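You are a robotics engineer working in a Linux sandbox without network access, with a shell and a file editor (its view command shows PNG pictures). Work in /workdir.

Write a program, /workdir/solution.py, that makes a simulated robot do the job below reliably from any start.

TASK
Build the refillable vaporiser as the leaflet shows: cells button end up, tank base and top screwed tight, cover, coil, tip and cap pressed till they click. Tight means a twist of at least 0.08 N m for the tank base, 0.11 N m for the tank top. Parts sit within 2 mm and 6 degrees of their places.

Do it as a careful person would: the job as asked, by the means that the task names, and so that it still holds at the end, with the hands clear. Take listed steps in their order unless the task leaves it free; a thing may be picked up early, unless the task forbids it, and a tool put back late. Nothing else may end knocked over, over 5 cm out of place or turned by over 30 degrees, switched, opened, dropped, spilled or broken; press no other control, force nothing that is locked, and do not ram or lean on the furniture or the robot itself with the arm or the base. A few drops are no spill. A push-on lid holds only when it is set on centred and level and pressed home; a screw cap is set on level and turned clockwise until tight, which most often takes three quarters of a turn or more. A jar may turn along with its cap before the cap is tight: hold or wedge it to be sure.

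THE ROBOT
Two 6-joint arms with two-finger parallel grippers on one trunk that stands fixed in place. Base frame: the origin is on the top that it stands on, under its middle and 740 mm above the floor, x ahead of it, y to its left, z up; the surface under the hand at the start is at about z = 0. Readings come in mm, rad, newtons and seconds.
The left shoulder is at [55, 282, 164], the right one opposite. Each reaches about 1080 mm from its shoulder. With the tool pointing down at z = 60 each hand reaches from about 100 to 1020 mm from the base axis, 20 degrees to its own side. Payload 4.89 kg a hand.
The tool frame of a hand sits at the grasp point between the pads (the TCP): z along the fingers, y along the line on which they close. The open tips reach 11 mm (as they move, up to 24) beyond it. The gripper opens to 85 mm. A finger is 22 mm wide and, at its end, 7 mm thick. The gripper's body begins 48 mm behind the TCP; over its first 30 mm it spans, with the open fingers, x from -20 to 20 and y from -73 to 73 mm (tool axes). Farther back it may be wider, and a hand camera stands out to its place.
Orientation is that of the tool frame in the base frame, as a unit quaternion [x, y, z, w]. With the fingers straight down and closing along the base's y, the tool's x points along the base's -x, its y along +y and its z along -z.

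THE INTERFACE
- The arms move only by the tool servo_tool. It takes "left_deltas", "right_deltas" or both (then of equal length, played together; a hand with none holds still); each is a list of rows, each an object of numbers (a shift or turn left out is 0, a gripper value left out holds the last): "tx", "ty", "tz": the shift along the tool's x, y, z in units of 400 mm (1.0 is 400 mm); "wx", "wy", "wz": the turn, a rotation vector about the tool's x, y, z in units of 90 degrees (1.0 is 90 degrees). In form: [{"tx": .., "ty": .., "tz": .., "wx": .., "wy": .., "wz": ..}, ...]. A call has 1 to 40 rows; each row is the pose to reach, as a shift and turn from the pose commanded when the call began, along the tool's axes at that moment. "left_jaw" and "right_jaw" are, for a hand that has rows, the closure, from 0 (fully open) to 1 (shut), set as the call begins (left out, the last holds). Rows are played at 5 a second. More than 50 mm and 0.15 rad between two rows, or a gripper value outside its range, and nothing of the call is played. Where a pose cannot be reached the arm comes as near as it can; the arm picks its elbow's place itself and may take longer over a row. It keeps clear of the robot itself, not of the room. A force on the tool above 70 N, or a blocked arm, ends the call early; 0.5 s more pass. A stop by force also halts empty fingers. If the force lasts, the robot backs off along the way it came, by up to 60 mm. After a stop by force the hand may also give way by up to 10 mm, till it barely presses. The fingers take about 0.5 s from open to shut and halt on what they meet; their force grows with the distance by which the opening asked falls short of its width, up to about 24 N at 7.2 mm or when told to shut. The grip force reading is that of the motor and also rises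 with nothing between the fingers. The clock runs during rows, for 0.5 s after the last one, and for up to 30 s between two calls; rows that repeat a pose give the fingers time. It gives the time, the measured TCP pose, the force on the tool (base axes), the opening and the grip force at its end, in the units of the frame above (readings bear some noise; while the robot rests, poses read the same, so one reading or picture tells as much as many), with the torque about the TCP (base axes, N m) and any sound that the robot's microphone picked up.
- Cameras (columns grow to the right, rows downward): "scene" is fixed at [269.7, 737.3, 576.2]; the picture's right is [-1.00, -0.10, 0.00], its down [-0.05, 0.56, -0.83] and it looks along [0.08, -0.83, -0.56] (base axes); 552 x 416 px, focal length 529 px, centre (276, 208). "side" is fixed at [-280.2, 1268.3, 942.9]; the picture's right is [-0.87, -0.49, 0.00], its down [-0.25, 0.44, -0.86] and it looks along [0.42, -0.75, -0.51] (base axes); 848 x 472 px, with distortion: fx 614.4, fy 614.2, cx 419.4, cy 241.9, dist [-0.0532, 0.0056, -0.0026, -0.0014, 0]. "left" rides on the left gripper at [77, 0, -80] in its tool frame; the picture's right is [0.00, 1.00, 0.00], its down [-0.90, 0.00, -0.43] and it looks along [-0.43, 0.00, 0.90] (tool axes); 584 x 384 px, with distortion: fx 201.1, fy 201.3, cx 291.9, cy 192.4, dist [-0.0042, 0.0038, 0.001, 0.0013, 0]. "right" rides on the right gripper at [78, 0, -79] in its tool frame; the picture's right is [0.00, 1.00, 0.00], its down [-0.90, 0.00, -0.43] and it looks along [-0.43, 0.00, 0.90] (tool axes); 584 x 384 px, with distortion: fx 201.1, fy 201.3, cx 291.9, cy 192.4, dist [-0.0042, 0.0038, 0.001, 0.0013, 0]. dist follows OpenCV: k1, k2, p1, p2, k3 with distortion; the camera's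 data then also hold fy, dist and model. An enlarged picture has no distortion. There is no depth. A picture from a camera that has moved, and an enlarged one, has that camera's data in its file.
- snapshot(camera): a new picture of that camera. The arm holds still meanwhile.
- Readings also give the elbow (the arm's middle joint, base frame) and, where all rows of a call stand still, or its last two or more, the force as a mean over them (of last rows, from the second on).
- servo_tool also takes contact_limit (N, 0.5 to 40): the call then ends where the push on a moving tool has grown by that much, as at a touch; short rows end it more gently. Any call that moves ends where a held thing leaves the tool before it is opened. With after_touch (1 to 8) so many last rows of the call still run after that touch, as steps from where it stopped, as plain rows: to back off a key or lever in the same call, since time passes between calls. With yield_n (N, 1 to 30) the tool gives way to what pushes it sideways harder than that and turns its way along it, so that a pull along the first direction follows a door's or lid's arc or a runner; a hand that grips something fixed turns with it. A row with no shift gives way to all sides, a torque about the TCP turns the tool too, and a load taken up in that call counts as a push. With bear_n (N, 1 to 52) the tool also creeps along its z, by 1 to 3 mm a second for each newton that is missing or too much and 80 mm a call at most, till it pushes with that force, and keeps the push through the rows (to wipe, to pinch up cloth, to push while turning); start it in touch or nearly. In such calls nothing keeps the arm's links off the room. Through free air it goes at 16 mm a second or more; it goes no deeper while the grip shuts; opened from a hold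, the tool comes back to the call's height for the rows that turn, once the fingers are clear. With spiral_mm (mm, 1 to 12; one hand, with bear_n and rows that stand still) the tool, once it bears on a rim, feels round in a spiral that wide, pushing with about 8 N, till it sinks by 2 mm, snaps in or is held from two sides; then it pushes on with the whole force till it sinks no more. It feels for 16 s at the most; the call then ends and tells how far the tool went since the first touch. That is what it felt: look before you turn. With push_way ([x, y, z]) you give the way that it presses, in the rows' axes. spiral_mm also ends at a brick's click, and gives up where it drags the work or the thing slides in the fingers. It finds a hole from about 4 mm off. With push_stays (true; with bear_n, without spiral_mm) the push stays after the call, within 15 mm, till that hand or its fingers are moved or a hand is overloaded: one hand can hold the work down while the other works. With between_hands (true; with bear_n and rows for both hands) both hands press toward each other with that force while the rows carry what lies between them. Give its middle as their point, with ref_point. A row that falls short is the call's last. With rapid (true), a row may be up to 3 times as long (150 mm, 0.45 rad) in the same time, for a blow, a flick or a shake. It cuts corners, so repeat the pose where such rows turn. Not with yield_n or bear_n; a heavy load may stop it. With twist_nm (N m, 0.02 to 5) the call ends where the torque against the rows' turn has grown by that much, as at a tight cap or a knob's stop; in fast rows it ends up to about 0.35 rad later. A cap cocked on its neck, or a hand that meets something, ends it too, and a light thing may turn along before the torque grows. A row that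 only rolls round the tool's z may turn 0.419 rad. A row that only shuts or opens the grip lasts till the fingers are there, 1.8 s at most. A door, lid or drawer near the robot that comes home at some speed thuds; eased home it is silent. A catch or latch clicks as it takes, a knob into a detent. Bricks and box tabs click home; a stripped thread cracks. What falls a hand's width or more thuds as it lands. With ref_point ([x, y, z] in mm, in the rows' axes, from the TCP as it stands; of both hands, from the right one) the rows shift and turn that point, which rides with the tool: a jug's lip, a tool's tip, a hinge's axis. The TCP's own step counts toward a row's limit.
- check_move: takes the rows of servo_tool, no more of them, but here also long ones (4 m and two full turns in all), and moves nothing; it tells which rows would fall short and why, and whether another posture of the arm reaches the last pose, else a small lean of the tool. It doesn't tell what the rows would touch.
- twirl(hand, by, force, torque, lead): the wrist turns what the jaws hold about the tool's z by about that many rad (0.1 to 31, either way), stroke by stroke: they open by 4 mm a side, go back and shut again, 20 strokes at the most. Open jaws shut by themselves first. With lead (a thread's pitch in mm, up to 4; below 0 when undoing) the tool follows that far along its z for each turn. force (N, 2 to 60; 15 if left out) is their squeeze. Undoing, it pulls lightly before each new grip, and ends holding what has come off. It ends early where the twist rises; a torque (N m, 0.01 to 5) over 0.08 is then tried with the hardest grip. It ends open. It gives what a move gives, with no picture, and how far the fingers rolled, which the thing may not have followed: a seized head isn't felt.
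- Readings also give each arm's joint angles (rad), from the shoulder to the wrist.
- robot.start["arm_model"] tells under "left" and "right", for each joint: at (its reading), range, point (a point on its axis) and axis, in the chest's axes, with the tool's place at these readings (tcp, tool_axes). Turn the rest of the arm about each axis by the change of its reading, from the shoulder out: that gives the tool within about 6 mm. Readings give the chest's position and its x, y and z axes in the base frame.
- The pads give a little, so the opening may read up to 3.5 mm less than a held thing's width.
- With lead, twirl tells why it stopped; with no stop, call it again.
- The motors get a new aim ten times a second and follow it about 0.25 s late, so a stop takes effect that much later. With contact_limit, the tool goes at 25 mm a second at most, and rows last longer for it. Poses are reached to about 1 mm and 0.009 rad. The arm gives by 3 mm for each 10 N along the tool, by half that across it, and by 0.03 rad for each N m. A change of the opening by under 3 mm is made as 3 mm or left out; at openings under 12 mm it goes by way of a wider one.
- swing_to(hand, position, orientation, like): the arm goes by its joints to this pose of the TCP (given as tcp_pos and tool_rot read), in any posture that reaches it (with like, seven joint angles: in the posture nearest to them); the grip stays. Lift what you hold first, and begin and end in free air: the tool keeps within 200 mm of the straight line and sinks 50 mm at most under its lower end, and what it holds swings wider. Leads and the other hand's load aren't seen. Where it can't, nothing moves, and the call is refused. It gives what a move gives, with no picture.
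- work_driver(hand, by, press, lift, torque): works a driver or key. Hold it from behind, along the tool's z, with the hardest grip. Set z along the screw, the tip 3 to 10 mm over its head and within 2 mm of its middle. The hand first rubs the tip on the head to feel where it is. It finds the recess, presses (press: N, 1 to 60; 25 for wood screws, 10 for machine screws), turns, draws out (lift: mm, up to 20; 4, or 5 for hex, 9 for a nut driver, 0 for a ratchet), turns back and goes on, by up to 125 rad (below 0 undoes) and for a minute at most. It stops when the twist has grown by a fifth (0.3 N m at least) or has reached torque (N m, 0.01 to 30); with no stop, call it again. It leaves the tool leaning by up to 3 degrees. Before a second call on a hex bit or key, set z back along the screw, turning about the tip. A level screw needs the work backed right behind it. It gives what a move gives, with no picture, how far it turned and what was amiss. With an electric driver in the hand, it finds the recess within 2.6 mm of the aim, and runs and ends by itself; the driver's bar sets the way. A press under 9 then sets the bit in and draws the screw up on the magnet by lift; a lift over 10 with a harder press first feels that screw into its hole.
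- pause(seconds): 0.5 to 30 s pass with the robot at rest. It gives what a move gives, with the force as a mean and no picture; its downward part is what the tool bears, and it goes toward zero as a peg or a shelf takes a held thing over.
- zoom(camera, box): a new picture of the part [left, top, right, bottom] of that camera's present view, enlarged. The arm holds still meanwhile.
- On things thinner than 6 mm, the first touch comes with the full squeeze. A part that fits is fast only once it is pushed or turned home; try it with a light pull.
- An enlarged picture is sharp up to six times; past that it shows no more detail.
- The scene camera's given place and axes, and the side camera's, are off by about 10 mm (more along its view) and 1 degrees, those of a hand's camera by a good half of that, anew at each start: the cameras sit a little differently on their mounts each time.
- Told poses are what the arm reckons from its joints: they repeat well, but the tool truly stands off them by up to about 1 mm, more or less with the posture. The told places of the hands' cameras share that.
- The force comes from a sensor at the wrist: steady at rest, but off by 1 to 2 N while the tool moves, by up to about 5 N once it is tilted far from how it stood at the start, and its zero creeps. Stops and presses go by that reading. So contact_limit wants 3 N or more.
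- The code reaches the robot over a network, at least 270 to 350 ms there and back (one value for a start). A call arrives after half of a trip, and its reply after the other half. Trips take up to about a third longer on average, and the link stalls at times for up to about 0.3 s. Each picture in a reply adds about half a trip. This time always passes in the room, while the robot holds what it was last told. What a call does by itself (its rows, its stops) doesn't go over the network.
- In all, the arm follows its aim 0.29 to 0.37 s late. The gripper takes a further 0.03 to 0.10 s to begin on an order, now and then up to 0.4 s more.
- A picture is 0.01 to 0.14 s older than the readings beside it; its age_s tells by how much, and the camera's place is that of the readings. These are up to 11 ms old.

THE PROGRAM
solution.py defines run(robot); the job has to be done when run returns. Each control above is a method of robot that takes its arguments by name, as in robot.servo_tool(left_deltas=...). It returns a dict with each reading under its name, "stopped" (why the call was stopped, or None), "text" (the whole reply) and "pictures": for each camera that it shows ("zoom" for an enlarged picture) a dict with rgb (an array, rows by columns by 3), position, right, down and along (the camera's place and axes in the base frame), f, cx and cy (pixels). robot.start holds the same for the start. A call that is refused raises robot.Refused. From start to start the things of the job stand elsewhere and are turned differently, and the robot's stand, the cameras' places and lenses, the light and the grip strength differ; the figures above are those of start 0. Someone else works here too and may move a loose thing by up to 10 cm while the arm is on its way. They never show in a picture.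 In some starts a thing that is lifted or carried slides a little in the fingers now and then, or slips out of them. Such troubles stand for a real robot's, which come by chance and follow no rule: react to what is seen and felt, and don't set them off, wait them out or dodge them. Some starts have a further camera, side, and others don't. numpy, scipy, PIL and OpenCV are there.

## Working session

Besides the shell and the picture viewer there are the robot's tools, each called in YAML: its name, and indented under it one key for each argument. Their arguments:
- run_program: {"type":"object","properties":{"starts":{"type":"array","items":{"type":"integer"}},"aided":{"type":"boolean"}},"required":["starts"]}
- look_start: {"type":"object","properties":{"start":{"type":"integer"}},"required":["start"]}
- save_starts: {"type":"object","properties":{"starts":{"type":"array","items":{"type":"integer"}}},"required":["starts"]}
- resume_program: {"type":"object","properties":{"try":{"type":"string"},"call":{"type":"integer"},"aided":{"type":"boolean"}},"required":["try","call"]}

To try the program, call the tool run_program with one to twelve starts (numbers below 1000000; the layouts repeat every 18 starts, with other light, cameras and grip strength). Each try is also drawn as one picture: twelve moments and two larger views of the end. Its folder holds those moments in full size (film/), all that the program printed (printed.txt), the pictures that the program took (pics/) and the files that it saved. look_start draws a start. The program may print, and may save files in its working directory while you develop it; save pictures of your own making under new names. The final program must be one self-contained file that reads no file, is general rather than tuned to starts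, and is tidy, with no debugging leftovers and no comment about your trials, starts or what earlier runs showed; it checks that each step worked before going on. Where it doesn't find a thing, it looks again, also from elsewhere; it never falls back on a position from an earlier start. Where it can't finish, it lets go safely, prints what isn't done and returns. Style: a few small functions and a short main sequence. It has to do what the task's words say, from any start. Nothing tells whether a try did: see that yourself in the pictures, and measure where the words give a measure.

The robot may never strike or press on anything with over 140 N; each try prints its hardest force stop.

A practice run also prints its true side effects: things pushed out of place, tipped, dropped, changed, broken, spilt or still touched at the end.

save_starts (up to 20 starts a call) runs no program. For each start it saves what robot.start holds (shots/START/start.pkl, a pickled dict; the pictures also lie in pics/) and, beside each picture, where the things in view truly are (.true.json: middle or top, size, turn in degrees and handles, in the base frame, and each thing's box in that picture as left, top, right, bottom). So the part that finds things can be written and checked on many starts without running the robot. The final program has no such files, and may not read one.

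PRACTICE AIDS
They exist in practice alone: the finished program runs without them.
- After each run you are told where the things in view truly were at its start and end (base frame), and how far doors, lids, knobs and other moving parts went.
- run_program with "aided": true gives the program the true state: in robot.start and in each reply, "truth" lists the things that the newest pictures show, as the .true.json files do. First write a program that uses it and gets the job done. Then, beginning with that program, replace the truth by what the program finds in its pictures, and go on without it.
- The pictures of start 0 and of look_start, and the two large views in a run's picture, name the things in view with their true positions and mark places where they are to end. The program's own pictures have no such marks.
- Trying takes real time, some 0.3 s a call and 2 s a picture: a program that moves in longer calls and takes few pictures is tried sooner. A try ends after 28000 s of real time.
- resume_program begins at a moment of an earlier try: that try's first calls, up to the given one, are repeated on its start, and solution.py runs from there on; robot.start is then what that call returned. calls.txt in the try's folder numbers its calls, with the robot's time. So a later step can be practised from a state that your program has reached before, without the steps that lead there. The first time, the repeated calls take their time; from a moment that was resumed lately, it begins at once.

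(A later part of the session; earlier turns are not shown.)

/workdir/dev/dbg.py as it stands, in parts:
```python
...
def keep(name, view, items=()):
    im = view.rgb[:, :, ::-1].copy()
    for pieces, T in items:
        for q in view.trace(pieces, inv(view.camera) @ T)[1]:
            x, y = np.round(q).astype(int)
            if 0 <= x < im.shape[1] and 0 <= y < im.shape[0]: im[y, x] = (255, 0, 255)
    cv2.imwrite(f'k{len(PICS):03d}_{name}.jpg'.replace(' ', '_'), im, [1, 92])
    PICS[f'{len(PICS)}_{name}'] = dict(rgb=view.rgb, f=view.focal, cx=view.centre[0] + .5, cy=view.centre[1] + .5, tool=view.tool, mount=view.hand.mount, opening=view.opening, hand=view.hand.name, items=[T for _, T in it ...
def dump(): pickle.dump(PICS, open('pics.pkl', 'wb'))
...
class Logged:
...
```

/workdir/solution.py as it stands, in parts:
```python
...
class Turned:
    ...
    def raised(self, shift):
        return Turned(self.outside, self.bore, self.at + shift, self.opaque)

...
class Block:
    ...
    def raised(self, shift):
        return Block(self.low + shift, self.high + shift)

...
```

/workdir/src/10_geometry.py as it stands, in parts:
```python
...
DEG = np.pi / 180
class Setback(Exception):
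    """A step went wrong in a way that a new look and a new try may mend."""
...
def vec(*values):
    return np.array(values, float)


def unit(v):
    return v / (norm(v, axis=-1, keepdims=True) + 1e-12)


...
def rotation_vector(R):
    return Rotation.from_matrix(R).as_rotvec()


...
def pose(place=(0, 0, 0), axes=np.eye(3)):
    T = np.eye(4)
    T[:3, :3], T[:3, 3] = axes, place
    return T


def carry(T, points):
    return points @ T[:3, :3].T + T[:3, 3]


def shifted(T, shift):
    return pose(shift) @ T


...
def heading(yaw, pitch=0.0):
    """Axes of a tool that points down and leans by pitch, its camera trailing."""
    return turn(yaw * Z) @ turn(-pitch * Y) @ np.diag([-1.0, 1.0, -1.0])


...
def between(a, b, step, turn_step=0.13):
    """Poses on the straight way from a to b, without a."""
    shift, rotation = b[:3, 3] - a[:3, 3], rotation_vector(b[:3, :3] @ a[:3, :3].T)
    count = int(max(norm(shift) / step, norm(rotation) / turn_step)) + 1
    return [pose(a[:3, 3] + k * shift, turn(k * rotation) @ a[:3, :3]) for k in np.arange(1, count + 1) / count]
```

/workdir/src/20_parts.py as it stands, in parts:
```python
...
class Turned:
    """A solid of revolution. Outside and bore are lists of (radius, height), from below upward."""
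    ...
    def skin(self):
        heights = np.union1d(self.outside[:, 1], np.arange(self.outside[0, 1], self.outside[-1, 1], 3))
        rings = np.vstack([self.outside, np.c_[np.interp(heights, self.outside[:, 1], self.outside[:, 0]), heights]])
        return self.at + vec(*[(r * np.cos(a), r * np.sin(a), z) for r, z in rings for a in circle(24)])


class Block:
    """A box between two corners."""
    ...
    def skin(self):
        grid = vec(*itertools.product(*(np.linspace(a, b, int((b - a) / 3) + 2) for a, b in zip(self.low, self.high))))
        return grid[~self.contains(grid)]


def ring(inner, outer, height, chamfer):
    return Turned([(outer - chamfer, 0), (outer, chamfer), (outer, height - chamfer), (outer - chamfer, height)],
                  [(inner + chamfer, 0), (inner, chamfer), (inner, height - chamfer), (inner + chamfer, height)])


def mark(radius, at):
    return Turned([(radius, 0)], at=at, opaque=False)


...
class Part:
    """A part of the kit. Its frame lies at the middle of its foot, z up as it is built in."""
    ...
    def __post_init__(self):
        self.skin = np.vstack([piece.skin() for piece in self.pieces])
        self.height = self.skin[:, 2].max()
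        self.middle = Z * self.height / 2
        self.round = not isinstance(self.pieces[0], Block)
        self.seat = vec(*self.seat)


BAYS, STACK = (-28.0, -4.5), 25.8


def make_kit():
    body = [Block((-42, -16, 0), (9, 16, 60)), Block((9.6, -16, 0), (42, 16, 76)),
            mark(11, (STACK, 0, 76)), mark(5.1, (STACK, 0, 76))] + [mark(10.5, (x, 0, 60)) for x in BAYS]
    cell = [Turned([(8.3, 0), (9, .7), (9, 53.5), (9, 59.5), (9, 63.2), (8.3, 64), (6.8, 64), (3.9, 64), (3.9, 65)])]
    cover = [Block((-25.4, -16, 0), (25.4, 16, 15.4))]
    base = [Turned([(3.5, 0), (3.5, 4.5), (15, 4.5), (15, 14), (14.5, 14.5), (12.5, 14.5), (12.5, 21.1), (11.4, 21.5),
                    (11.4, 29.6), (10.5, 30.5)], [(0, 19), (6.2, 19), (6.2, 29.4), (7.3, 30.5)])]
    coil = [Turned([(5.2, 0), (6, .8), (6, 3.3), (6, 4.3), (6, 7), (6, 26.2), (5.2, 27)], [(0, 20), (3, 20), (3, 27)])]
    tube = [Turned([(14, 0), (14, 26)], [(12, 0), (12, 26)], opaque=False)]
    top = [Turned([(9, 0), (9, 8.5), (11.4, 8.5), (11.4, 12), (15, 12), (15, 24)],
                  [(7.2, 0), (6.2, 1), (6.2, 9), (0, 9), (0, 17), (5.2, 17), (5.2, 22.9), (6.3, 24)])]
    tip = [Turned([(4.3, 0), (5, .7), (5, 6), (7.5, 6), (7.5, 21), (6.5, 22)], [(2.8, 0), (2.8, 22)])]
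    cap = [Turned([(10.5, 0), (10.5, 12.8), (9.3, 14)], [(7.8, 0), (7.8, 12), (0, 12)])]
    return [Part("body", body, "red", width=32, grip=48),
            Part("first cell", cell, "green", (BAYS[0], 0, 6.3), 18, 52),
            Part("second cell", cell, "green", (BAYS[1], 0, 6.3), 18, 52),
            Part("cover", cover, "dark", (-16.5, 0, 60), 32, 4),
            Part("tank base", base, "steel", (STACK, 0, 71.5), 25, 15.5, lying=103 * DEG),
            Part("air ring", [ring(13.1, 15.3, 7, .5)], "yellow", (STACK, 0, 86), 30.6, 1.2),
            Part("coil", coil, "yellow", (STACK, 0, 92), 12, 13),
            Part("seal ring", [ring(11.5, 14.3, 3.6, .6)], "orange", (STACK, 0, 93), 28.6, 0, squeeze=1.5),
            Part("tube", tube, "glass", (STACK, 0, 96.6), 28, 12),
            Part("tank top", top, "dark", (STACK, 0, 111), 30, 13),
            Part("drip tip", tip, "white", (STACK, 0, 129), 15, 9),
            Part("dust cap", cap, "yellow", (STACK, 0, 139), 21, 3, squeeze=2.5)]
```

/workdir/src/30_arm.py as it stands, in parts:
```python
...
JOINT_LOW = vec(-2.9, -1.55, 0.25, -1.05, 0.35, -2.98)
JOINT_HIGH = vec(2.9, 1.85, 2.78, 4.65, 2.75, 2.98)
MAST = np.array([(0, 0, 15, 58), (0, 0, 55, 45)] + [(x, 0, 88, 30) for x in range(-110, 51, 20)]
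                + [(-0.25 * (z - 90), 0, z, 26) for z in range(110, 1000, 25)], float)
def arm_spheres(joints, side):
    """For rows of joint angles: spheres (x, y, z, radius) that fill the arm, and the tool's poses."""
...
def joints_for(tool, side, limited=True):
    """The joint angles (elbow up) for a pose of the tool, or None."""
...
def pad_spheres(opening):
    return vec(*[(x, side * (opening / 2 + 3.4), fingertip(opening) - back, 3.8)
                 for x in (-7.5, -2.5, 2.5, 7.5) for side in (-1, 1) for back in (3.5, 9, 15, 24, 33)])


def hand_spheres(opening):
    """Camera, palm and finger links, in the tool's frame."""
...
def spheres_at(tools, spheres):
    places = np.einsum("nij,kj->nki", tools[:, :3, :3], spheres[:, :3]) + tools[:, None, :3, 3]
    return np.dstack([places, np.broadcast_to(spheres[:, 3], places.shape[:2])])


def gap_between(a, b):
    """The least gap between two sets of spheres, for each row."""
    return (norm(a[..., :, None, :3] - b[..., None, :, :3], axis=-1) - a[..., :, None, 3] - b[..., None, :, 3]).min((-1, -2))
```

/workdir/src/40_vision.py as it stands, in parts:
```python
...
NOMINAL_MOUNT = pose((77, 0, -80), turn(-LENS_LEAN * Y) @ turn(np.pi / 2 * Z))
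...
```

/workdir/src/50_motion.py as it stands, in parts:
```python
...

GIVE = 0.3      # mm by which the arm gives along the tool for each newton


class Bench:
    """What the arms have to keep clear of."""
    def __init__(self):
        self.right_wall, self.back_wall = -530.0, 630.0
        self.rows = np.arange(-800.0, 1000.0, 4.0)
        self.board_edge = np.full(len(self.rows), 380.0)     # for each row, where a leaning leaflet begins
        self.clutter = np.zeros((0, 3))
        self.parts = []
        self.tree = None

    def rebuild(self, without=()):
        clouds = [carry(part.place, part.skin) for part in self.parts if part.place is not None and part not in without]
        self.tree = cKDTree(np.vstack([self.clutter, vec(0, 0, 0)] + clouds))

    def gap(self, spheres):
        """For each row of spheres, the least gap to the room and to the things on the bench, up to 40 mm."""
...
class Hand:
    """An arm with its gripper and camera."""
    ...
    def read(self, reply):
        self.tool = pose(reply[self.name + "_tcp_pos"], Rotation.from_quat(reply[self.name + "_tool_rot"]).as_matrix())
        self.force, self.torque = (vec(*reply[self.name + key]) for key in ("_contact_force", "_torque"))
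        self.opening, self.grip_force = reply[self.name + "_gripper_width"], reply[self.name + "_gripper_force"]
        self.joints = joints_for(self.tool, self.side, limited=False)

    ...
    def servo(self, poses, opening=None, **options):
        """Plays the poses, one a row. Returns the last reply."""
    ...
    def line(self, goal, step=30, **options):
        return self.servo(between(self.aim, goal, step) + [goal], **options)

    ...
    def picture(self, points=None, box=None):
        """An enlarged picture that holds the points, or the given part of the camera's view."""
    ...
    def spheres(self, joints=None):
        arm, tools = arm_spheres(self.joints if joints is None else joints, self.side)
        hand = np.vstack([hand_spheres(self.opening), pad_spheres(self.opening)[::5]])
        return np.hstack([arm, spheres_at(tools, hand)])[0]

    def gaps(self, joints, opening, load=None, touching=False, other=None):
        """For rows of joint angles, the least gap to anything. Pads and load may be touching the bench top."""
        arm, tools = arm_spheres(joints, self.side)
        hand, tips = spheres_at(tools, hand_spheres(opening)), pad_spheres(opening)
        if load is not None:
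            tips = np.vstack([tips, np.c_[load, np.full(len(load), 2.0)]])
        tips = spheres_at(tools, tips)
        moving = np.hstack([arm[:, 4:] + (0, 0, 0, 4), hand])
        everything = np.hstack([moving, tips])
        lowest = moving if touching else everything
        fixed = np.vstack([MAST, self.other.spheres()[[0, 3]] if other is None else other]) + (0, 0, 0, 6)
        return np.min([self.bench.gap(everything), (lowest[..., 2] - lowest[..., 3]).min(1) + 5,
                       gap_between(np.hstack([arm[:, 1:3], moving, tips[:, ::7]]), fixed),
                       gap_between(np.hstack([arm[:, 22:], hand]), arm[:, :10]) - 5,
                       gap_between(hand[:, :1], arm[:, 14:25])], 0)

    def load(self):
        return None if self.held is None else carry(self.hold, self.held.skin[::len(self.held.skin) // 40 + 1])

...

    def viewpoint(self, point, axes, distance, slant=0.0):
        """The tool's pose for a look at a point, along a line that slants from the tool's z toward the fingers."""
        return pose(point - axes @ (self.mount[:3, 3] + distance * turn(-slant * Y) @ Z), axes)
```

```bash
cd /workdir; python3 - <<'E'
import pickle
P=pickle.load(open('runs/006_start2/pics.pkl','rb'))
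for k,d in list(P.items())[:60:3]: print(k,d['rgb'].shape,round(d['f']),round(d['cx'],1),round(d['cy'],1))
E
cat runs/017_start2/printed.txt | cut -c1-260 | head -90; cat dev/sheet.py; df -h /workdir | tail -1
```

```text
right_cal0_0_200_-25 (385, 584, 3) 702 292.1 520.4
right_cal160_0_200_-25 (385, 584, 3) 702 294.7 523.1
right_cal0_0_300_-25 (385, 584, 3) 702 294.7 518.4
left_cal-80_0_190_10 (385, 584, 3) 704 295.3 69.8
left_cal0_20_200_0 (385, 584, 3) 703 291.6 193.6
battery cell_side (385, 584, 3) 1204 300.1 362.3
cell cover_side (385, 584, 3) 1205 295.0 358.8
tank base_side (385, 584, 3) 1206 305.9 355.8
air ring_side (385, 584, 3) 1205 299.8 356.4
seal ring_side (385, 584, 3) 1206 282.3 364.7
tank tube_side (385, 584, 3) 1206 293.3 358.9
tank top_side (385, 584, 3) 1204 297.2 361.1
dust cap_side (385, 584, 3) 1205 295.5 356.4
heating coil_top2 (385, 584, 3) 1204 297.2 752.7
body0 (385, 584, 3) 602 290.2 471.4
body3 (385, 584, 3) 603 291.4 85.1
  truth [('vaporiser body', [266.0, 114.0, 38.0], -72.0, 0, [0.0, 76.0]), ('tank tube', [274.0, 90.0, 110.0], -61.0, 1, [97.0, 123.0])]
measure tank top [ 574. -209.    0.] -> [ 574.04 -209.29    1.02] yaw 2.2 0.34 0.43
   settle [0.14 0.01 0.26]
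measure stack [266. 113.   0.] -> [266.05 113.38  -0.26] yaw -71.9 0.56 0.62
inhand tank top [-0.11  0.   36.38] -> [-1.2   0.17 38.28] [ -1.53   0.66 -57.27] 0.56
   settle [ 0.73  0.07 -0.58]
   #19 t502.2 l servo13 {'contact_limit': 4} p [273.8, 88.8, 152.3] F [0.2, 1.2, 0.6] T [-0.07, 0.03, 0.03] w 29.6 43.7 stopped in row 10 (left hand): the force on the tool changed by as much as was asked; the commanded pose now lies on the row's line, as far 
  >> down off [-0.23 -0.17  5.18] F [0.2 1.2 0.6]
  truth [('vaporiser body', [266.0, 114.0, 38.0], -72.0, 1, [0.0, 76.0]), ('tank top', [274.0, 89.0, 127.0], 112.0, 1, [115.0, 139.0])]
   #21 t510.0 l servo28 {'bear_n': 8, 'twist_nm': 0.07} p [274.4, 88.0, 151.3] F [0.4, 0.9, 7.0] T [-0.24, 0.0, 0.04] w 29.6 44.3 
  >> spin off [ 0.37 -0.97  4.18] F [0.4 0.9 7. ]
   #26 t527.3 l servo28 {'bear_n': 8, 'twist_nm': 0.07} p [273.6, 88.2, 150.0] F [-1.3, 1.0, 8.3] T [-0.11, -0.03, 0.04] w 30.0 40.7 
  >> spin off [-0.43 -0.77  2.88] F [-1.3  1.   8.3]
   #31 t543.9 l servo28 {'bear_n': 8, 'twist_nm': 0.07} p [273.6, 88.4, 148.6] F [-1.1, 2.0, 8.4] T [-0.02, 0.09, 0.05] w 30.0 39.5 
  >> spin off [-0.43 -0.57  1.48] F [-1.1  2.   8.4]
   #36 t560.1 l servo28 {'bear_n': 8, 'twist_nm': 0.07} p [273.9, 88.4, 148.8] F [-1.8, 1.3, 7.7] T [0.07, 0.0, 0.04] w 30.0 39.5 
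  >> spin off [-0.13 -0.57  1.68] F [-1.8  1.3  7.7]
   #41 t572.9 l servo28 {'bear_n': 8, 'twist_nm': 0.07} p [274.7, 87.8, 148.1] F [-0.7, 0.1, 0.0] T [0.02, -0.14, -0.08] w 30.0 36.7 stopped in row 16 (left hand): the torque grew by the amount asked; the commanded pose is now the measured one
  >> spin off [ 0.67 -1.17  0.98] F [-0.7  0.1  0. ]
  truth [('vaporiser body', [265.0, 112.0, 38.0], -69.0, 0, [0.0, 76.0]), ('tank top', [274.0, 88.0, 123.0], 104.0, 0, [111.0, 135.0])]
   #43 t575.1 l servo4 {'bear_n': 22} p [275.4, 87.6, 147.9] F [-3.6, 1.4, 20.4] T [0.05, 0.05, 0.0] w 30.0 37.6 
   #44 t576.6 l servo3 {'bear_n': 22} p [275.4, 87.6, 147.0] F [-2.8, 1.8, 20.1] T [-0.04, 0.03, 0.18] w 30.0 37.2 
  truth [('vaporiser body', [267.0, 112.0, 38.0], -71.0, 0, [0.0, 76.0]), ('tank top', [275.0, 88.0, 123.0], 101.0, 0, [111.0, 135.0])]
   #46 t578.5 l servo3 {'bear_n': 22} p [275.5, 87.6, 145.7] F [-0.1, 1.7, 19.4] T [0.0, 0.0, 0.18] w 29.6 37.3 
  truth [('vaporiser body', [267.0, 112.0, 38.0], -72.0, 0, [0.0, 76.0]), ('tank top', [275.0, 88.0, 123.0], 100.0, 0, [111.0, 135.0])]
   #48 t580.5 l servo3 {'bear_n': 22} p [275.4, 87.4, 143.9] F [-0.3, 0.8, 19.0] T [0.06, -0.06, 0.17] w 29.6 36.6 
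  truth [('vaporiser body', [267.0, 112.0, 38.0], -72.0, 0, [0.0, 76.0]), ('tank top', [275.0, 88.0, 123.0], 100.0, 0, [111.0, 135.0])]
   #50 t583.1 l servo3 {'bear_n': 22} p [275.4, 87.2, 142.3] F [-0.7, 2.0, 17.5] T [0.03, -0.13, 0.12] w 30.0 44.3 
  truth [('vaporiser body', [267.0, 112.0, 38.0], -73.0, 0, [0.0, 76.0]), ('tank top', [275.0, 88.0, 123.0], 99.0, 0, [111.0, 135.0])]
   #52 t585.1 l servo3 {'bear_n': 22} p [275.4, 86.8, 141.0] F [-0.5, 2.0, 19.2] T [-0.05, 0.1, 0.23] w 29.6 44.1 
  truth [('vaporiser body', [268.0, 113.0, 38.0], -73.0, 0, [0.0, 76.0]), ('tank top', [275.0, 88.0, 123.0], 98.0, 0, [111.0, 135.0])]
   #54 t587.0 l servo3 {'bear_n': 22} p [275.4, 86.6, 140.4] F [-1.0, 2.2, 19.6] T [-0.03, -0.01, 0.24] w 29.6 44.3 
  truth [('vaporiser body', [269.0, 113.0, 38.0], -75.0, 0, [0.0, 76.0]), ('tank top', [275.0, 88.0, 123.0], 94.0, 0, [111.0, 135.0])]
  truth [('vaporiser body', [269.0, 113.0, 38.0], -75.0, 0, [0.0, 76.0]), ('tank top', [275.0, 88.0, 123.0], 94.0, 0, [111.0, 135.0])]
measure drip tip [358.17 131.67   7.5 ] -> [358.38 132.07   9.6 ] yaw -125.0 0.5 0.51
[(np.float64(7.877554465332833), 1), (np.float64(-4.091983259968828), -1)]
   #65 t604.2 l servo6 {'contact_limit': 5} p [368.6, 148.3, 26.4] F [0.4, 4.2, -1.7] T [-0.62, 0.11, 0.15] w 25.2 0.1 
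inhand drip tip [-6.04  0.   24.95] -> [-5.23 -0.23 25.22] [ 45.9    0.3  -34.29] 0.16
[-78, -51, 13, -14, 4, -99, -32, -20, -8, 0, -2, -51]
upright? [0. 0. 1.] [408.49  24.7   19.25]
inhand drip tip [-6.04  0.   24.95] -> [-4.71 -0.21 24.4 ] [ 46.02   0.85 -34.12] 0.23
   #72 t618.2 l servo8 {'contact_limit': 3} p [408.1, 24.6, 23.0] F [0.0, 7.2, -2.5] T [-0.89, 0.15, 0.38] w 14.7 31.0 stopped in row 3 (left hand): the force on the tool changed by as much as was asked; the commanded pose now lies on the row's line, as far al
  >> stand off [-0.39 -0.1   3.75] F [ 0.   7.2 -2.5]
  truth [('drip tip', [398.0, 8.0, 11.0], 60.0, 0, [0.0, 22.0])]
measure drip tip [399.63   9.96   0.  ] -> [398.89   8.17   1.17] yaw -0.0 0.56 0.68
   settle [-0.11 -0.33  0.75]
measure stack [266.05 113.38  -0.26] -> [268.48 112.52  -0.46] yaw -74.3 0.43 0.59
inhand drip tip [-0.24  0.   34.03] -> [ 0.53  0.47 32.75] [  0.22   0.1  -57.3 ] 0.57
   settle [-0.42  0.21  0.07]
   #91 t648.2 l servo8 {'contact_limit': 4} p [275.4, 88.2, 165.2] F [0.5, 0.2, 0.7] T [-0.04, 0.09, 0.03] w 14.7 37.9 stopped in row 7 (left hand): the force on the tool changed by as much as was asked; the commanded pose now lies on the row's line, as far al
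  >> down off [0.02 0.29 2.63] F [0.5 0.2 0.7]
   #92 t650.8 l servo8 {'bear_n': 5} p [275.6, 88.0, 165.1] F [-0.5, 1.3, 5.3] T [-0.04, 0.12, 0.03] w 14.7 38.0 
  >> 5 off [0.22 0.09 2.53] F [-0.5  1.3  5.3]
  truth [('vaporiser body', [269.0, 113.0, 38.0], -75.0, 0, [0.0, 76.0]), ('drip tip', [275.0, 88.0, 141.0], 46.0, 0, [130.0, 152.0])]
   #98 t659.8 l servo9 {'contact_limit': 4} p [274.9, 87.6, 176.3] F [0.0, 0.2, 0.8] T [-0.04, 0.02, 0.02] w 0.0 35.2 stopped in row 8 (left hand): the force on the tool changed by as much as was asked; the commanded pose now lies on the row's line, as far alo
  >> tamp touch off [-0.55 -0.08  1.54] F [0.  0.2 0.8]
   #99 t662.4 l servo8 {'bear_n': 10} p [275.1, 87.3, 176.0] F [-0.9, 0.9, 10.0] T [0.05, 0.09, 0.02] w 0.0 34.7 
  >> 10 off [-0.35 -0.38  1.24] F [-0.9  0.9 10. ]
   #100 t664.9 l servo8 {'bear_n': 15} p [275.9, 87.1, 175.8] F [-2.2, 2.0, 15.5] T [0.01, 0.09, 0.03] w 0.0 35.0 
  >> 15 off [ 0.45 -0.58  1.04] F [-2.2  2.  15.5]
   #101 t667.4 l servo8 {'bear_n': 20} p [275.6, 87.1, 175.6] F [-2.0, 2.3, 20.2] T [-0.02, 0.02, 0.02] w 0.0 34.7 
  >> 20 off [ 0.15 -0.58  0.84] F [-2.   2.3 20.2]
   #102 t669.9 l servo8 {'bear_n': 28} p [275.8, 87.0, 174.7] F [-4.0, 1.7, 28.1] T [-0.01, 0.08, 0.05] w 0.0 34.8 heard: snap
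  >> 28 off [ 0.35 -0.68 -0.06] F [-4.   1.7 28.1]
  >> tamped off [ 0.05 -0.38  0.34] F [-0.9  0.4  3.6]
  truth [('vaporiser body', [269.0, 112.0, 38.0], -75.0, 0, [0.0, 76.0]), ('drip tip', [276.0, 88.0, 140.0], 46.0, 0, [129.0, 151.0])]
measure dust cap [ 274. -237.    0.] -> [ 274.08 -237.14    1.56] yaw 1.0 0.45 0.14
   settle [-0.22 -0.34  0.76]
measure stack [268.48 112.52  -0.46] -> [269.02 112.08  -0.72] yaw -74.8 0.6 0.64
inhand dust cap [-0.17  0.   27.44] -> [-1.5  -0.31 29.97] [ -1.85   0.95 -57.26] 0.33
   settle [0.62 0.34 0.32]
   #125 t708.9 l servo11 {'contact_limit': 3} p [276.2, 87.5, 170.0] F [-0.5, 0.8, 0.5] T [-0.08, -0.01, 0.04] w 20.4 7.4 stopped in row 9 (left hand): the force on the tool changed by as much as was asked; the commanded pose now lies on the row's line, as far
  >> down off [0.48 0.16 4.28] F [-0.5  0.8  0.5]
  truth [('vaporiser body', [269.0, 112.0, 38.0], -75.0, 0, [0.0, 76.0]), ('dust cap', [276.0, 88.0, 148.0], 13.0, 0, [141.0, 155.0])]
   #130 t716.4 l servo9 {'contact_limit': 4} p [275.1, 87.1, 179.5] F [-0.3, 0.6, 0.7] T [-0.09, -0.01, 0.04] w 0.0 34.7 stopped in row 7 (left hand): the force on the tool changed by as much as was asked; the commanded pose now lies on the row's line, as far 
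  >> tamp touch off [-0.67 -0.08  3.  ] F [-0.3  0.6  0.7]
   #131 t718.9 l servo8 {'bear_n': 6} p [275.4, 86.8, 179.2] F [-1.5, 1.2, 7.9] T [0.0, 0.03, 0.04] w 0.0 35.1 
  >> 6 off [-0.37 -0.38  2.7 ] F [-1.5  1.2  7.9]
   #132 t721.4 l servo8 {'bear_n': 10} p [275.5, 86.8, 179.1] F [-2.1, 2.1, 10.7] T [-0.03, 0.04, 0.04] w 0.0 34.8 
  >> 10 off [-0.27 -0.38  2.6 ] F [-2.1  2.1 10.7]
   #133 t723.9 l servo8 {'bear_n': 15} p [275.6, 87.0, 178.9] F [-2.4, 0.6, 14.9] T [0.0, 0.04, 0.05] w 0.0 34.3 
  >> 15 off [-0.17 -0.18  2.4 ] F [-2.4  0.6 14.9]
   #134 t726.4 l servo8 {'bear_n': 20} p [275.8, 86.7, 178.7] F [-2.4, 1.8, 19.8] T [0.0, 0.09, 0.03] w 0.0 34.3 
  >> 20 off [ 0.03 -0.48  2.2 ] F [-2.4  1.8 19.8]
   #135 t728.9 l servo8 {'bear_n': 28} p [276.1, 86.5, 177.6] F [-4.3, 2.1, 28.1] T [0.1, 0.05, 0.03] w 0.0 34.8 heard: snap
  >> 28 off [ 0.33 -0.68  1.1 ] F [-4.3  2.1 28.1]
  >> tamped off [-0.37 -0.38  1.7 ] F [-1.4  1.3  5.4]
  truth [('vaporiser body', [269.0, 112.0, 38.0], -74.0, 0, [0.0, 76.0]), ('dust cap', [276.0, 87.0, 147.0], 13.0, 0, [140.0, 154.0])]
import sys,pickle,numpy as np,cv2
def sheet(ims,names,out,cols=3,scale=1.0):
    H=max(i.shape[0] for i in ims); W=max(i.shape[1] for i in ims)
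    tiles=[]
    for im,n in zip(ims,names):
        t=np.zeros((H,W,3),np.uint8); t[:im.shape[0],:im.shape[1]]=im
        if scale!=1: t=cv2.resize(t,None,fx=scale,fy=scale,interpolation=cv2.INTER_AREA)
        cv2.putText(t,str(n),(5,16),0,0.55,(0,255,255),1); tiles.append(t)
    while len(tiles)%cols: tiles.append(np.zeros_like(tiles[0]))
    cv2.imwrite(out,np.vstack([np.hstack(tiles[i:i+cols]) for i in range(0,len(tiles),cols)]))
if __name__=='__main__':
    p=pickle.load(open(sys.argv[1],'rb')); a,b=int(sys.argv[2]),int(sys.argv[3])
    ks=list(p)[a:b]
    sheet([p[k]['rgb'][:,:,::-1] for k in ks],ks,sys.argv[4],int(sys.argv[5]) if len(sys.argv)>5 else 3,float(sys.argv[6]) if len(sys.argv)>6 else 1)
/dev/vda        252G  1.9G   80G   3% /
```

```bash
cd /workdir; python3 - <<'E'
import re
s=open('src/20_parts.py').read()
a=s.index('def make_kit():')
s=s[:a]+'''def make_kit():
    body = [Block((-42, -16, 0), (9, 16, 60)), Block((9.6, -16, 0), (42, 16, 76)),
            mark(11, (STACK, 0, 76)), mark(5.1, (STACK, 0, 76))] + [mark(10.5, (x, 0, 60)) for x in BAYS]
    cell = [Turned([(8.3, 0), (9, .7), (9, 53.5), (9, 59.5), (9, 63.2), (8.3, 64), (7, 64), (4, 64), (4, 65)])]
    cover = [Block((-25.4, -16, 0), (25.4, 16, 15.4))] + [mark(10, (x, 0, 0)) for x in (-12, 12)]
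    base = [Turned([(3.5, 0), (3.5, 4.5), (15, 4.5), (15, 14), (14.5, 14.5), (12.5, 14.5), (12.5, 21.1), (11.4, 21.5),
                    (11.4, 29.6), (10.5, 30.5)], [(0, 19), (6.2, 19), (6.2, 29.4), (7.3, 30.5)])]
    coil = [Turned([(5.2, 0), (6, .8), (6, 3.3), (6, 4.3), (6, 7), (6, 26), (5.1, 27)], [(0, 20), (3.1, 20), (3.1, 27)])]
    tube = [Turned([(14, 0), (14, 26)], [(11.6, 0), (11.6, 26)], opaque=False)]
    top = [Turned([(9, 0), (9, 8.5), (11.4, 8.5), (11.4, 12), (15, 12), (15, 23.4), (14.4, 24)],
                  [(7.2, 0), (6.2, 1), (6.2, 9), (0, 9), (0, 17), (5.2, 17), (5.2, 22.9), (6.3, 24)])]
    tip = [Turned([(4.3, 0), (5, .7), (5, 6), (7.5, 6), (7.5, 21.2), (6.7, 22)], [(2.6, 0), (2.6, 21.1), (3.5, 22)])]
    cap = [Turned([(10.25, 0), (10.25, 12.6), (8.8, 14)], [(7.8, 0), (7.8, 12), (0, 12)])]
    return [Part("body", body, "red", width=32, grip=48),
            Part("first cell", cell, "green", (BAYS[0], 0, 6.3), 18, 55),
            Part("second cell", cell, "green", (BAYS[1], 0, 6.3), 18, 55),
            Part("cover", cover, "dark", (-16.5, 0, 60), 32, 4),
            Part("tank base", base, "steel", (STACK, 0, 71.5), 25, 15.5, lying=103 * DEG),
            Part("air ring", [ring(12.8, 15.3, 7, .5)], "yellow", (STACK, 0, 86), 30.6, 1.2),
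            Part("coil", coil, "yellow", (STACK, 0, 92), 12, 13),
            Part("seal ring", [ring(11.6, 14.4, 3.6, .9)], "orange", (STACK, 0, 93), 28.8, 0, squeeze=1.5),
            Part("tube", tube, "glass", (STACK, 0, 96.6), 28, 12),
            Part("tank top", top, "dark", (STACK, 0, 111), 30, 13),
            Part("drip tip", tip, "white", (STACK, 0, 129), 15, 9),
            Part("dust cap", cap, "yellow", (STACK, 0, 140), 20.5, 3, squeeze=2.5)]


'''
open('src/20_parts.py','w').write(s)

s=open('src/50_motion.py').read()
s=s.replace('''GIVE = 0.3      # mm by which the arm gives along the tool for each newton
''','''GIVE = 0.3      # mm by which the arm gives along the tool for each newton
PARKED = vec(0, -0.35, 1.0, 0.65, np.pi / 2, 0)
''')
a=s.index('    def gaps(self'); b=s.index('    def viewpoint')
s=s[:a]+'''    def gaps(self, joints, opening, load=None, touching=False, other=PARKED):
        """For rows of joint angles, the least gap to anything. Pads and load may be touching the bench top."""
        arm, tools = arm_spheres(joints, self.side)
        hand, tips = spheres_at(tools, hand_spheres(opening)), pad_spheres(opening)
        if load is not None:
            tips = np.vstack([tips, np.c_[load, np.full(len(load), 2.0)]])
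        tips = spheres_at(tools, tips)
        moving = np.hstack([arm[:, 4:] + (0, 0, 0, 4), hand])
        everything = np.hstack([moving, tips])
        lowest = moving if touching else everything
        fixed = np.vstack([MAST, self.other.spheres(other)]) + (0, 0, 0, 6)
        return np.min([self.bench.gap(everything), (lowest[..., 2] - lowest[..., 3]).min(1) + 5,
                       gap_between(np.hstack([arm[:, 1:3], moving, tips[:, ::7]]), fixed),
                       gap_between(np.hstack([arm[:, 22:], hand, tips[:, ::7]]), arm[:, :10]) - 5,
                       gap_between(hand[:, :1], arm[:, 14:25])], 0)

    def room(self, poses, opening, load=None):
        """The least gap at each of the tool's poses; far below zero where the arm doesn't reach."""
        joints = [joints_for(T, self.side) for T in poses]
        reached = np.array([j is not None for j in joints])
        gaps = np.full(len(poses), -999.0)
        if reached.any():
            gaps[reached] = self.gaps(vec(*[j for j in joints if j is not None]), opening, load, touching=True)
        return gaps

    def load(self):
        return None if self.held is None else self.held.outposts(self.hold)

    def route(self, goal, opening):
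        """Joint angles that lead to the goal through free air, or None."""
        def gaps(way):
            return self.gaps(way, opening, self.load(), other=self.other.joints)

        def lifted(joints, height):
            tool = arm_spheres(joints, self.side)[1][0]
            low = carry(tool, np.vstack([pad_spheres(opening)[:, :3]] + [self.load()] * (self.held is not None)))[:, 2].min()
            higher = joints_for(shifted(tool, max(height - low, 0) * Z), self.side)
            return joints if higher is None else higher

        def rated(stops):
            stops = [self.joints, *stops, goal]
            way = np.vstack([np.linspace(a, b, int(abs(b - a).max() / 0.025) + 2)[1:] for a, b in zip(stops, stops[1:])])
            needed = np.minimum(min(12, last, max(first, 3)), first + 0.4 * np.arange(len(way))) - 1.5
            if (gaps(way[::6]) < needed[::6]).any() or ((found := gaps(way)) < needed).any():
                return np.inf, way
            return len(way) + np.maximum(25 - found, 0).sum(), way
        first, last = gaps(vec(self.joints, goal))
        near = norm((arm_spheres(goal, self.side)[1][0] - self.tool)[:2, 3]) < 40
        chance = np.random.default_rng(0)
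        plain = [[]] * int(near) + [[lifted(self.joints, z), lifted(goal, z)] for z in (95, 140, 190, 250, 320)]
        detours = ([lifted(self.joints, z), np.clip((self.joints + goal) / 2 + chance.normal(0, .4, 6), JOINT_LOW, JOINT_HIGH),
                    lifted(goal, z)] for z in chance.uniform(95, 330, 300))
        for ways in [plain] + [itertools.islice(detours, 30)] * 1 + [detours] if last >= 0 else []:
            cost, way = min(map(rated, ways), key=lambda pair: pair[0])
            if cost < np.inf:
                return way
        return None

    def swing(self, joints, opening=None):
        """Goes through free air to the joint angles, setting the jaws on the way."""
        self.bench.rebuild()
        way = None if joints is None else self.route(joints, max(self.opening, opening or 0))
        if way is None:
            raise Setback(f"the {self.name} arm finds no free way")
        dense, poses = arm_spheres(way, self.side)[1], [self.aim]
        for k, (T, after) in enumerate(zip(dense, dense[1:])):
            step = inv(poses[-1]) @ after
            longest = 25 if k < 4 or k > len(dense) - 6 else 45
            if norm(step[:3, 3]) > longest or norm(rotation_vector(step[:3, :3])) > 0.135:
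                poses += between(poses[-1], T, 48, 0.145)
        reply = self.servo(poses[1:] + between(poses[-1], dense[-1], 48, 0.145) + [dense[-1]], opening)
        if reply["stopped"] or norm(self.tool[:3, 3] - dense[-1][:3, 3]) > 6:
            raise Setback(f"the {self.name} arm fell short: {reply['stopped']}")

    def park(self):
        if abs(self.joints - PARKED).max() > 0.05:
            self.swing(PARKED)

    def travel(self, goal, opening=None):
        self.other.park()
        self.swing(joints_for(goal, self.side), opening)

'''+s[b:]
open('src/50_motion.py','w').write(s)
s=open('src/20_parts.py').read()
s=s.replace('''        self.seat = vec(*self.seat)
''','''        self.seat = vec(*self.seat)

    def outposts(self, T):
        """A few points of its skin, at the pose T."""
        return carry(T, self.skin[::len(self.skin) // 40 + 1])
''')
open('src/20_parts.py','w').write(s)
E
cat > dev/stations.py <<'E'
exec(open('/workdir/dev/lib.py').read())
class R0:
    start={}
for n in('left','right'):
    R0.start.update({n+'_tcp_pos':[400,0,300],n+'_tool_rot':[0,1,0,0],n+'_contact_force':[0,0,0],n+'_torque':[0,0,0],n+'_gripper_width':85,n+'_gripper_force':0})
b=Bench(); b.rebuild(); L,R=Hand(R0,'left',b),Hand(R0,'right',b); L.other,R.other=R,L
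print('park gap',L.gaps(PARKED[None],85),R.gaps(PARKED[None],85),arm_spheres(PARKED,1)[1][0][:3,3])
G=vec(*[(x,y,8) for x in range(-50,610,25) for y in range(-500,450,25)])
base=np.vstack([MAST[:2],[(60,420,0,85),(60,-420,0,85)]])
G=G[(norm(G[:,None,:2]-base[:,:2],axis=-1)-base[:,3]).min(1)>20]
def tool_of(h,s):
    x,y,z,yaw,p=s; A=heading(h.side*yaw*DEG,p*DEG); return pose(vec(x,h.side*y,z),A)
def cover(h,s):
    T=tool_of(h,s); j=joints_for(T,h.side)
    if j is None or h.gaps(j[None],85)[0]<18 or T[2,3]<230: return None
    C=T@NOMINAL_MOUNT; eye=C[:3,3]; q=carry(inv(C),G); px=201*q[:,:2]/np.maximum(q[:,2:],1)
    ok=(abs(px)<(275,175)).all(1)&(q[:,2]>1)
    S=np.vstack([h.spheres(j),h.other.spheres(PARKED),MAST,spheres_at(T[None],pad_spheres(85))[0]]); S=S[norm(S[:,:3]-eye,axis=1)>S[:,3]+12]
    d=unit(G-eye); t=np.clip((S[:,:3]-eye)@d.T,0,norm(G-eye,axis=1)); miss=norm(eye+t[...,None]*d-S[:,None,:3],axis=-1)
    ok&=(miss>S[:,3:]+4).all(0)
    return ok*np.clip(400/norm(G-eye,axis=1),0,1.1)**1.5*np.sqrt(-d[:,2])
def total(S):
    c=[cover(h,s) for h in (L,R) for s in S]
    return None if any(x is None for x in c) else np.array(c)
def score(S):
    c=total(S)
    if c is None: return -1e9
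    c=np.sort(c,0)[::-1]; v=c[0]+c[1]+.7*c[2]+.3*c[3]
    return np.log(v+.15).mean()
rng=np.random.default_rng(int(sys.argv[1])); N=int(sys.argv[2])
S=vec((300,250,330,0,-20),(330,40,330,0,-20),(200,150,330,-120,-10),(450,250,330,-60,-20))[:N]; best=score(S); print(best)
import time; t0=time.time()
while time.time()-t0<150:
    S2=S.copy(); k=rng.integers(N); S2[k]+=rng.normal(0,1,5)*(50,50,30,40,10)*rng.choice([.3,1,2.5]); S2=np.round(S2/5)*5; s=score(S2)
    if s>best: S,best=S2,s
print(best,S.tolist()); c=total(S); n=(c>.25).sum(0)
for x in range(-50,610,25): print(''.join(str(n[i[0]]) if len(i:=np.nonzero((G[:,0]==x)&(G[:,1]==y))[0]) else '.' for y in range(425,-501,-25)),x)
E
python3 dev/stations.py 0 3 > /tmp/a & python3 dev/stations.py 1 4 >/tmp/b; wait; cat /tmp/a /tmp/b
```

```text
park gap [40.] [40.] [251.5 286.  633.3]
-1000000000.0
0.8810331855184728 [[210.0, -30.0, 250.0, 10.0, -20.0], [325.0, -125.0, 230.0, -180.0, -20.0], [365.0, 190.0, 230.0, -85.0, -25.0]]
002222223333333.....333333322222200000 -50
...223333333333.....333333333322.....0 -25
....2333333333.......3333333332....... 0
.....3333333333.....3333333333........ 25
.....3333333333.....3333333333........ 50
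.....333333333332.233333333333........ 75
.....4444444444344434444444444........ 100
....445444444443444344444444544....... 125
...34445444444333433344444454443....22 150
33334445544443333433334444554443333332 175
44334444555533333233333555544443344432 200
44444444555444333233344455544444444431 225
44445444555334444444443355544454444431 250
44445544544445554445554444544554444441 275
44444444443345555655554334444444444442 300
44333444433345556665554333444433344442 325
43333444333355555655555333344433334443 350
33333443333455555655555433334433333343 375
33333333333455555655555433333333333333 400
33332333333455555655555433333323333332 425
33322333333445555655554433333322333332 450
33222333333444443434444433333322233332 475
32222233332222333233322223333222223332 500
32222233332222223232222223333222223332 525
22222233333222222222222233333222222332 550
22222233333322222222222333333222222232 575
22222233333332222222223333333222222232 600
park gap [40.] [40.] [251.5 286.  633.3]
-1000000000.0
0.9928812088130353 [[395.0, 255.0, 240.0, -60.0, -15.0], [310.0, -35.0, 230.0, -75.0, -0.0], [295.0, 185.0, 230.0, -80.0, -30.0], [390.0, 220.0, 245.0, -85.0, -20.0]]
002333444333333.....333333444333200000 -50
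...333444444433.....334444444333.....0 -25
....3444444444.......4444444443....... 0
.....4444444444.....4444444444........ 25
.....4444444555.....5554444444........ 50
.....444555555554.455555555444........ 75
.....5555555555444445555555555........ 100
....334455555454444454555554433....... 125
...33334444444544444544444443333....21 150
23333333344332444444423344333333332221 175
33333333334444455455444443333333333222 200
44433333344434445454443444333333444332 225
44444444444334445654443344444444444432 250
44444444444334445654443344444444444432 275
44444444444444445454444444444444444443 300
44444444444444445454444444444444444444 325
44444444444455445454455444444444444444 350
44444444444455567676555444444444444444 375
44444444444555567676555544444444444444 400
44444444433445566666554433444444444443 425
44444444433444556665544433444444444443 450
44444444444344446664444344444444444443 475
44444444433334446664443333444444444443 500
44444443333234444644443233334444444443 525
44444432233333344444333333223444444443 550
44444322234333333433333343222344444333 575
34443332223433332223333432223334443333 600
```

```bash
cd /workdir; python3 - <<'E'
s=open('src/50_motion.py').read()
s=s.replace('''        self.clutter = np.zeros((0, 3))
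''','''        self.clutter = np.zeros((0, 3))
        self.level = 80.0       # till the bench is charted, anything may stand this high anywhere
''')
s=s.replace('''(lowest[..., 2] - lowest[..., 3]).min(1) + 5,''','''(lowest[..., 2] - lowest[..., 3]).min(1) + 5 - self.bench.level,''')
s=s.replace('''for ways in [plain] + [itertools.islice(detours, 30)] * 1 + [detours] if last >= 0 else []:''','''for ways in (plain, itertools.islice(detours, 30), detours) if last >= 0 else ():''')
open('src/50_motion.py','w').write(s)
E
cat > dev/x4.py <<'E'
def box_of(pieces, T, margin):
    P = carry(T, np.vstack([p.skin() for p in pieces]))
    return np.vstack([P[::7] + d for d in margin * np.vstack([np.eye(3), -np.eye(3)])])
STATIONS = [(210, -30, 10, -20), (330, -110, -175, -20), (355, 190, -85, -25)]
def go(robot):
    import json
    bench = Bench(); kit = {p.name: p for p in make_kit()}; bench.parts = list(kit.values())
    L, R = Hand(robot, 'left', bench), Hand(robot, 'right', bench); L.other, R.other = R, L
    robot.loud = False
    truth = {}
    def note():
        for t in robot.truth: truth[(t['name'], tuple(t['centre']))] = t
    note()
    for h in (L, R): h.line(shifted(h.tool, max(360 - h.tool[2, 3], 0) * Z))
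    for h in sorted((L, R), key=lambda h: -h.side * h.tool[1, 3]): t0 = time.time(); h.park(); print('park', time.time() - t0)
    for h in (L, R):
        for k, (x, y, yaw, pitch) in enumerate(STATIONS):
            t0 = time.time()
            h.travel(pose((x, h.side * y, 250), heading(h.side * yaw * DEG, pitch * DEG))); print('travel', time.time() - t0)
            for c in itertools.product((0, 292), (0, 192)):
                keep(f'survey {h.name}{k}', h.picture(box=(*c, c[0] + 292, c[1] + 192))); note()
        seal = [t for t in truth.values() if t['name'] == 'seal ring'][0]['centre']
        g = pose((seal[0], seal[1], 14)); pieces = kit['seal ring'].pieces + [kit['air ring'].pieces[0].raised(52 * Y)]
        n = 0
        for yaw in (-80, 0, 80, -160, 160):
            poses = [h.viewpoint(g[:3, 3], heading(h.side * yaw * DEG, pitch * DEG), 215, sl * DEG) for pitch, sl in ((0, 0), (15 * (n == 1), 30))]
            r = h.room(poses, 85); print(h.name, yaw, r)
            if r.min() < 8: continue
            for T in poses:
                h.travel(T); keep(f'cal6 {h.name}', h.picture(box_of(kit['seal ring'].pieces, g, 14))); keep(f'cal3 {h.name}', h.picture(box_of(pieces, g, 14)))
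            n += 1
            if n == 3: break
    json.dump(list(truth.values()), open('truth.json', 'w'))
def run(robot):
    robot = Logged(robot)
    try: go(robot)
    finally: dump()
E
cat src/*.py dev/dbg.py dev/x4.py > solution.py
```

```text
(no output)
```

run_program:
  starts: [18,25]
  aided: true

```text
start 18: the program ran to its end; ended at 103 s after 65 calls; force stops 0; side effects: none; picture: runs/018_start18/film.png
truly, at the start (base frame, mm): vaporiser body middle [365.0, 113.0, 38.0], turned 58.0 degrees; battery cell middle [327.0, 284.0, 33.0], turned 132.0 degrees; battery cell middle [287.0, 39.0, 33.0], turned -77.0 degrees; air ring middle [334.0, -79.0, 17.0], turned -89.0 degrees; seal ring middle [334.0, -131.0, 16.0], turned -90.0 degrees; tank tube middle [252.0, 110.0, 13.0], turned 132.0 degrees; cell cover middle [447.0, 291.0, 8.0], turned -8.0 degrees; tank base middle [245.0, -107.0, 15.0], turned 160.0 degrees; heating coil middle [405.0, 29.0, 6.0], turned -63.0 degrees; tank top middle [467.0, -205.0, 12.0], turned 139.0 degrees; drip tip middle [105.0, -83.0, 8.0], turned 130.0 degrees; dust cap middle [233.0, -22.0, 7.0], turned 60.0 degrees; dosing plunger middle [384.0, 406.0, 63.0], turned -90.0 degrees; leaflet middle [618.0, 68.0, 133.0], turned -94.0 degrees; dosing plunger middle [384.0, 450.0, 63.0], turned -90.0 degrees; dosing plunger middle [384.0, 494.0, 63.0], turned -90.0 degrees
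truly, at the end (base frame, mm): vaporiser body middle [365.0, 113.0, 38.0], turned 58.0 degrees; battery cell middle [327.0, 284.0, 33.0], turned 132.0 degrees; battery cell middle [287.0, 39.0, 33.0], turned -77.0 degrees; air ring middle [334.0, -79.0, 17.0], turned -89.0 degrees; seal ring middle [334.0, -131.0, 16.0], turned -90.0 degrees; tank tube middle [252.0, 110.0, 13.0], turned 132.0 degrees; cell cover middle [447.0, 291.0, 8.0], turned -8.0 degrees; tank base middle [245.0, -107.0, 15.0], turned 160.0 degrees; heating coil middle [405.0, 29.0, 6.0], turned -63.0 degrees; tank top middle [467.0, -205.0, 12.0], turned 139.0 degrees; drip tip middle [105.0, -83.0, 8.0], turned 130.0 degrees; dust cap middle [233.0, -22.0, 7.0], turned 60.0 degrees; leaflet middle [618.0, 68.0, 133.0], turned -94.0 degrees
park 1.9329276084899902
park 2.1066038608551025
travel 2.1079747676849365
travel 3.264139175415039
travel 1.7458734512329102
left -80 [40. 40.]
left 0 [25.53 34.46]
left 80 [40. 40.]
travel 4.489523649215698
travel 3.1816461086273193
travel 1.932185173034668
right -80 [40.  26.4]
right 0 [25.53 -3.83]
right 80 [27.57 34.46]
right -160 [-1.69  8.5 ]
right 160 [-999. -999.]

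start 25: the program ran to its end; ended at 103 s after 59 calls; force stops 0; side effects: none; picture: runs/018_start25/film.png
truly, at the start (base frame, mm): vaporiser body middle [160.0, 22.0, 38.0], turned 24.0 degrees; battery cell middle [388.0, 10.0, 33.0], turned -75.0 degrees; battery cell middle [214.0, 97.0, 33.0], turned 111.0 degrees; air ring middle [284.0, -229.0, 17.0], turned -90.0 degrees; seal ring middle [284.0, -281.0, 16.0], turned -90.0 degrees; tank tube middle [269.0, 62.0, 13.0], turned -67.0 degrees; cell cover middle [346.0, -57.0, 8.0], turned 32.0 degrees; tank base middle [254.0, -2.0, 15.0], turned -172.0 degrees; heating coil middle [151.0, -379.0, 6.0], turned 56.0 degrees; tank top middle [236.0, -152.0, 12.0], turned -179.0 degrees; drip tip middle [166.0, -191.0, 8.0], turned -119.0 degrees; dust cap middle [270.0, -455.0, 7.0], turned 74.0 degrees; leaflet middle [555.0, -7.0, 133.0], turned -83.0 degrees; dosing plunger middle [334.0, 256.0, 63.0], turned -90.0 degrees; dosing plunger middle [334.0, 300.0, 63.0], turned -90.0 degrees
truly, at the end (base frame, mm): vaporiser body middle [160.0, 22.0, 38.0], turned 24.0 degrees; battery cell middle [388.0, 10.0, 33.0], turned -75.0 degrees; battery cell middle [214.0, 97.0, 33.0], turned 111.0 degrees; air ring middle [284.0, -229.0, 17.0], turned -90.0 degrees; seal ring middle [284.0, -281.0, 16.0], turned -90.0 degrees; tank tube middle [269.0, 62.0, 13.0], turned -67.0 degrees; cell cover middle [346.0, -57.0, 8.0], turned 32.0 degrees; tank base middle [254.0, -2.0, 15.0], turned -172.0 degrees; heating coil middle [151.0, -379.0, 6.0], turned 56.0 degrees; tank top middle [236.0, -152.0, 12.0], turned -179.0 degrees; drip tip middle [166.0, -191.0, 8.0], turned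 -119.0 degrees; dust cap middle [270.0, -455.0, 7.0], turned 74.0 degrees; leaflet middle [555.0, -7.0, 133.0], turned -83.0 degrees
park 2.178555488586426
park 2.007488250732422
travel 2.512809991836548
travel 3.355762243270874
travel 1.9118547439575195
left -80 [40. 40.]
left 0 [ 40.   -40.78]
left 80 [40.   34.46]
left -160 [40. 40.]
travel 4.878513813018799
travel 3.2365565299987793
travel 1.9486680030822754
right -80 [ 7.11 38.75]
right 0 [40.   19.85]
right 80 [18.41 -2.33]
right -160 [-0.57 -2.92]
right 160 [26.73 -2.92]
```

```bash
cd /workdir; cat > dev/mosaic.py <<'E'
import sys,pickle,numpy as np,cv2
P=list(pickle.load(open(f'/workdir/runs/{sys.argv[1]}/pics.pkl','rb')).items())
S=[d['rgb'][:384,:584,::-1] for k,d in P if 'survey' in k]
M=[np.hstack([np.vstack(S[i:i+2]),np.vstack(S[i+2:i+4])]) for i in range(0,len(S),4)]
ids=[int(a) for a in sys.argv[3:]] or range(6); M=[M[i] for i in ids]
im=np.vstack([np.hstack(M[i:i+2]) for i in range(0,len(M),2)]) if len(M)>1 else M[0]
cv2.imwrite('/workdir/pics/m.png',cv2.resize(im,None,fx=float(sys.argv[2]),fy=float(sys.argv[2]),interpolation=cv2.INTER_AREA))
E
python3 dev/mosaic.py 018_start18 0.7
```

```text
(no output)
```

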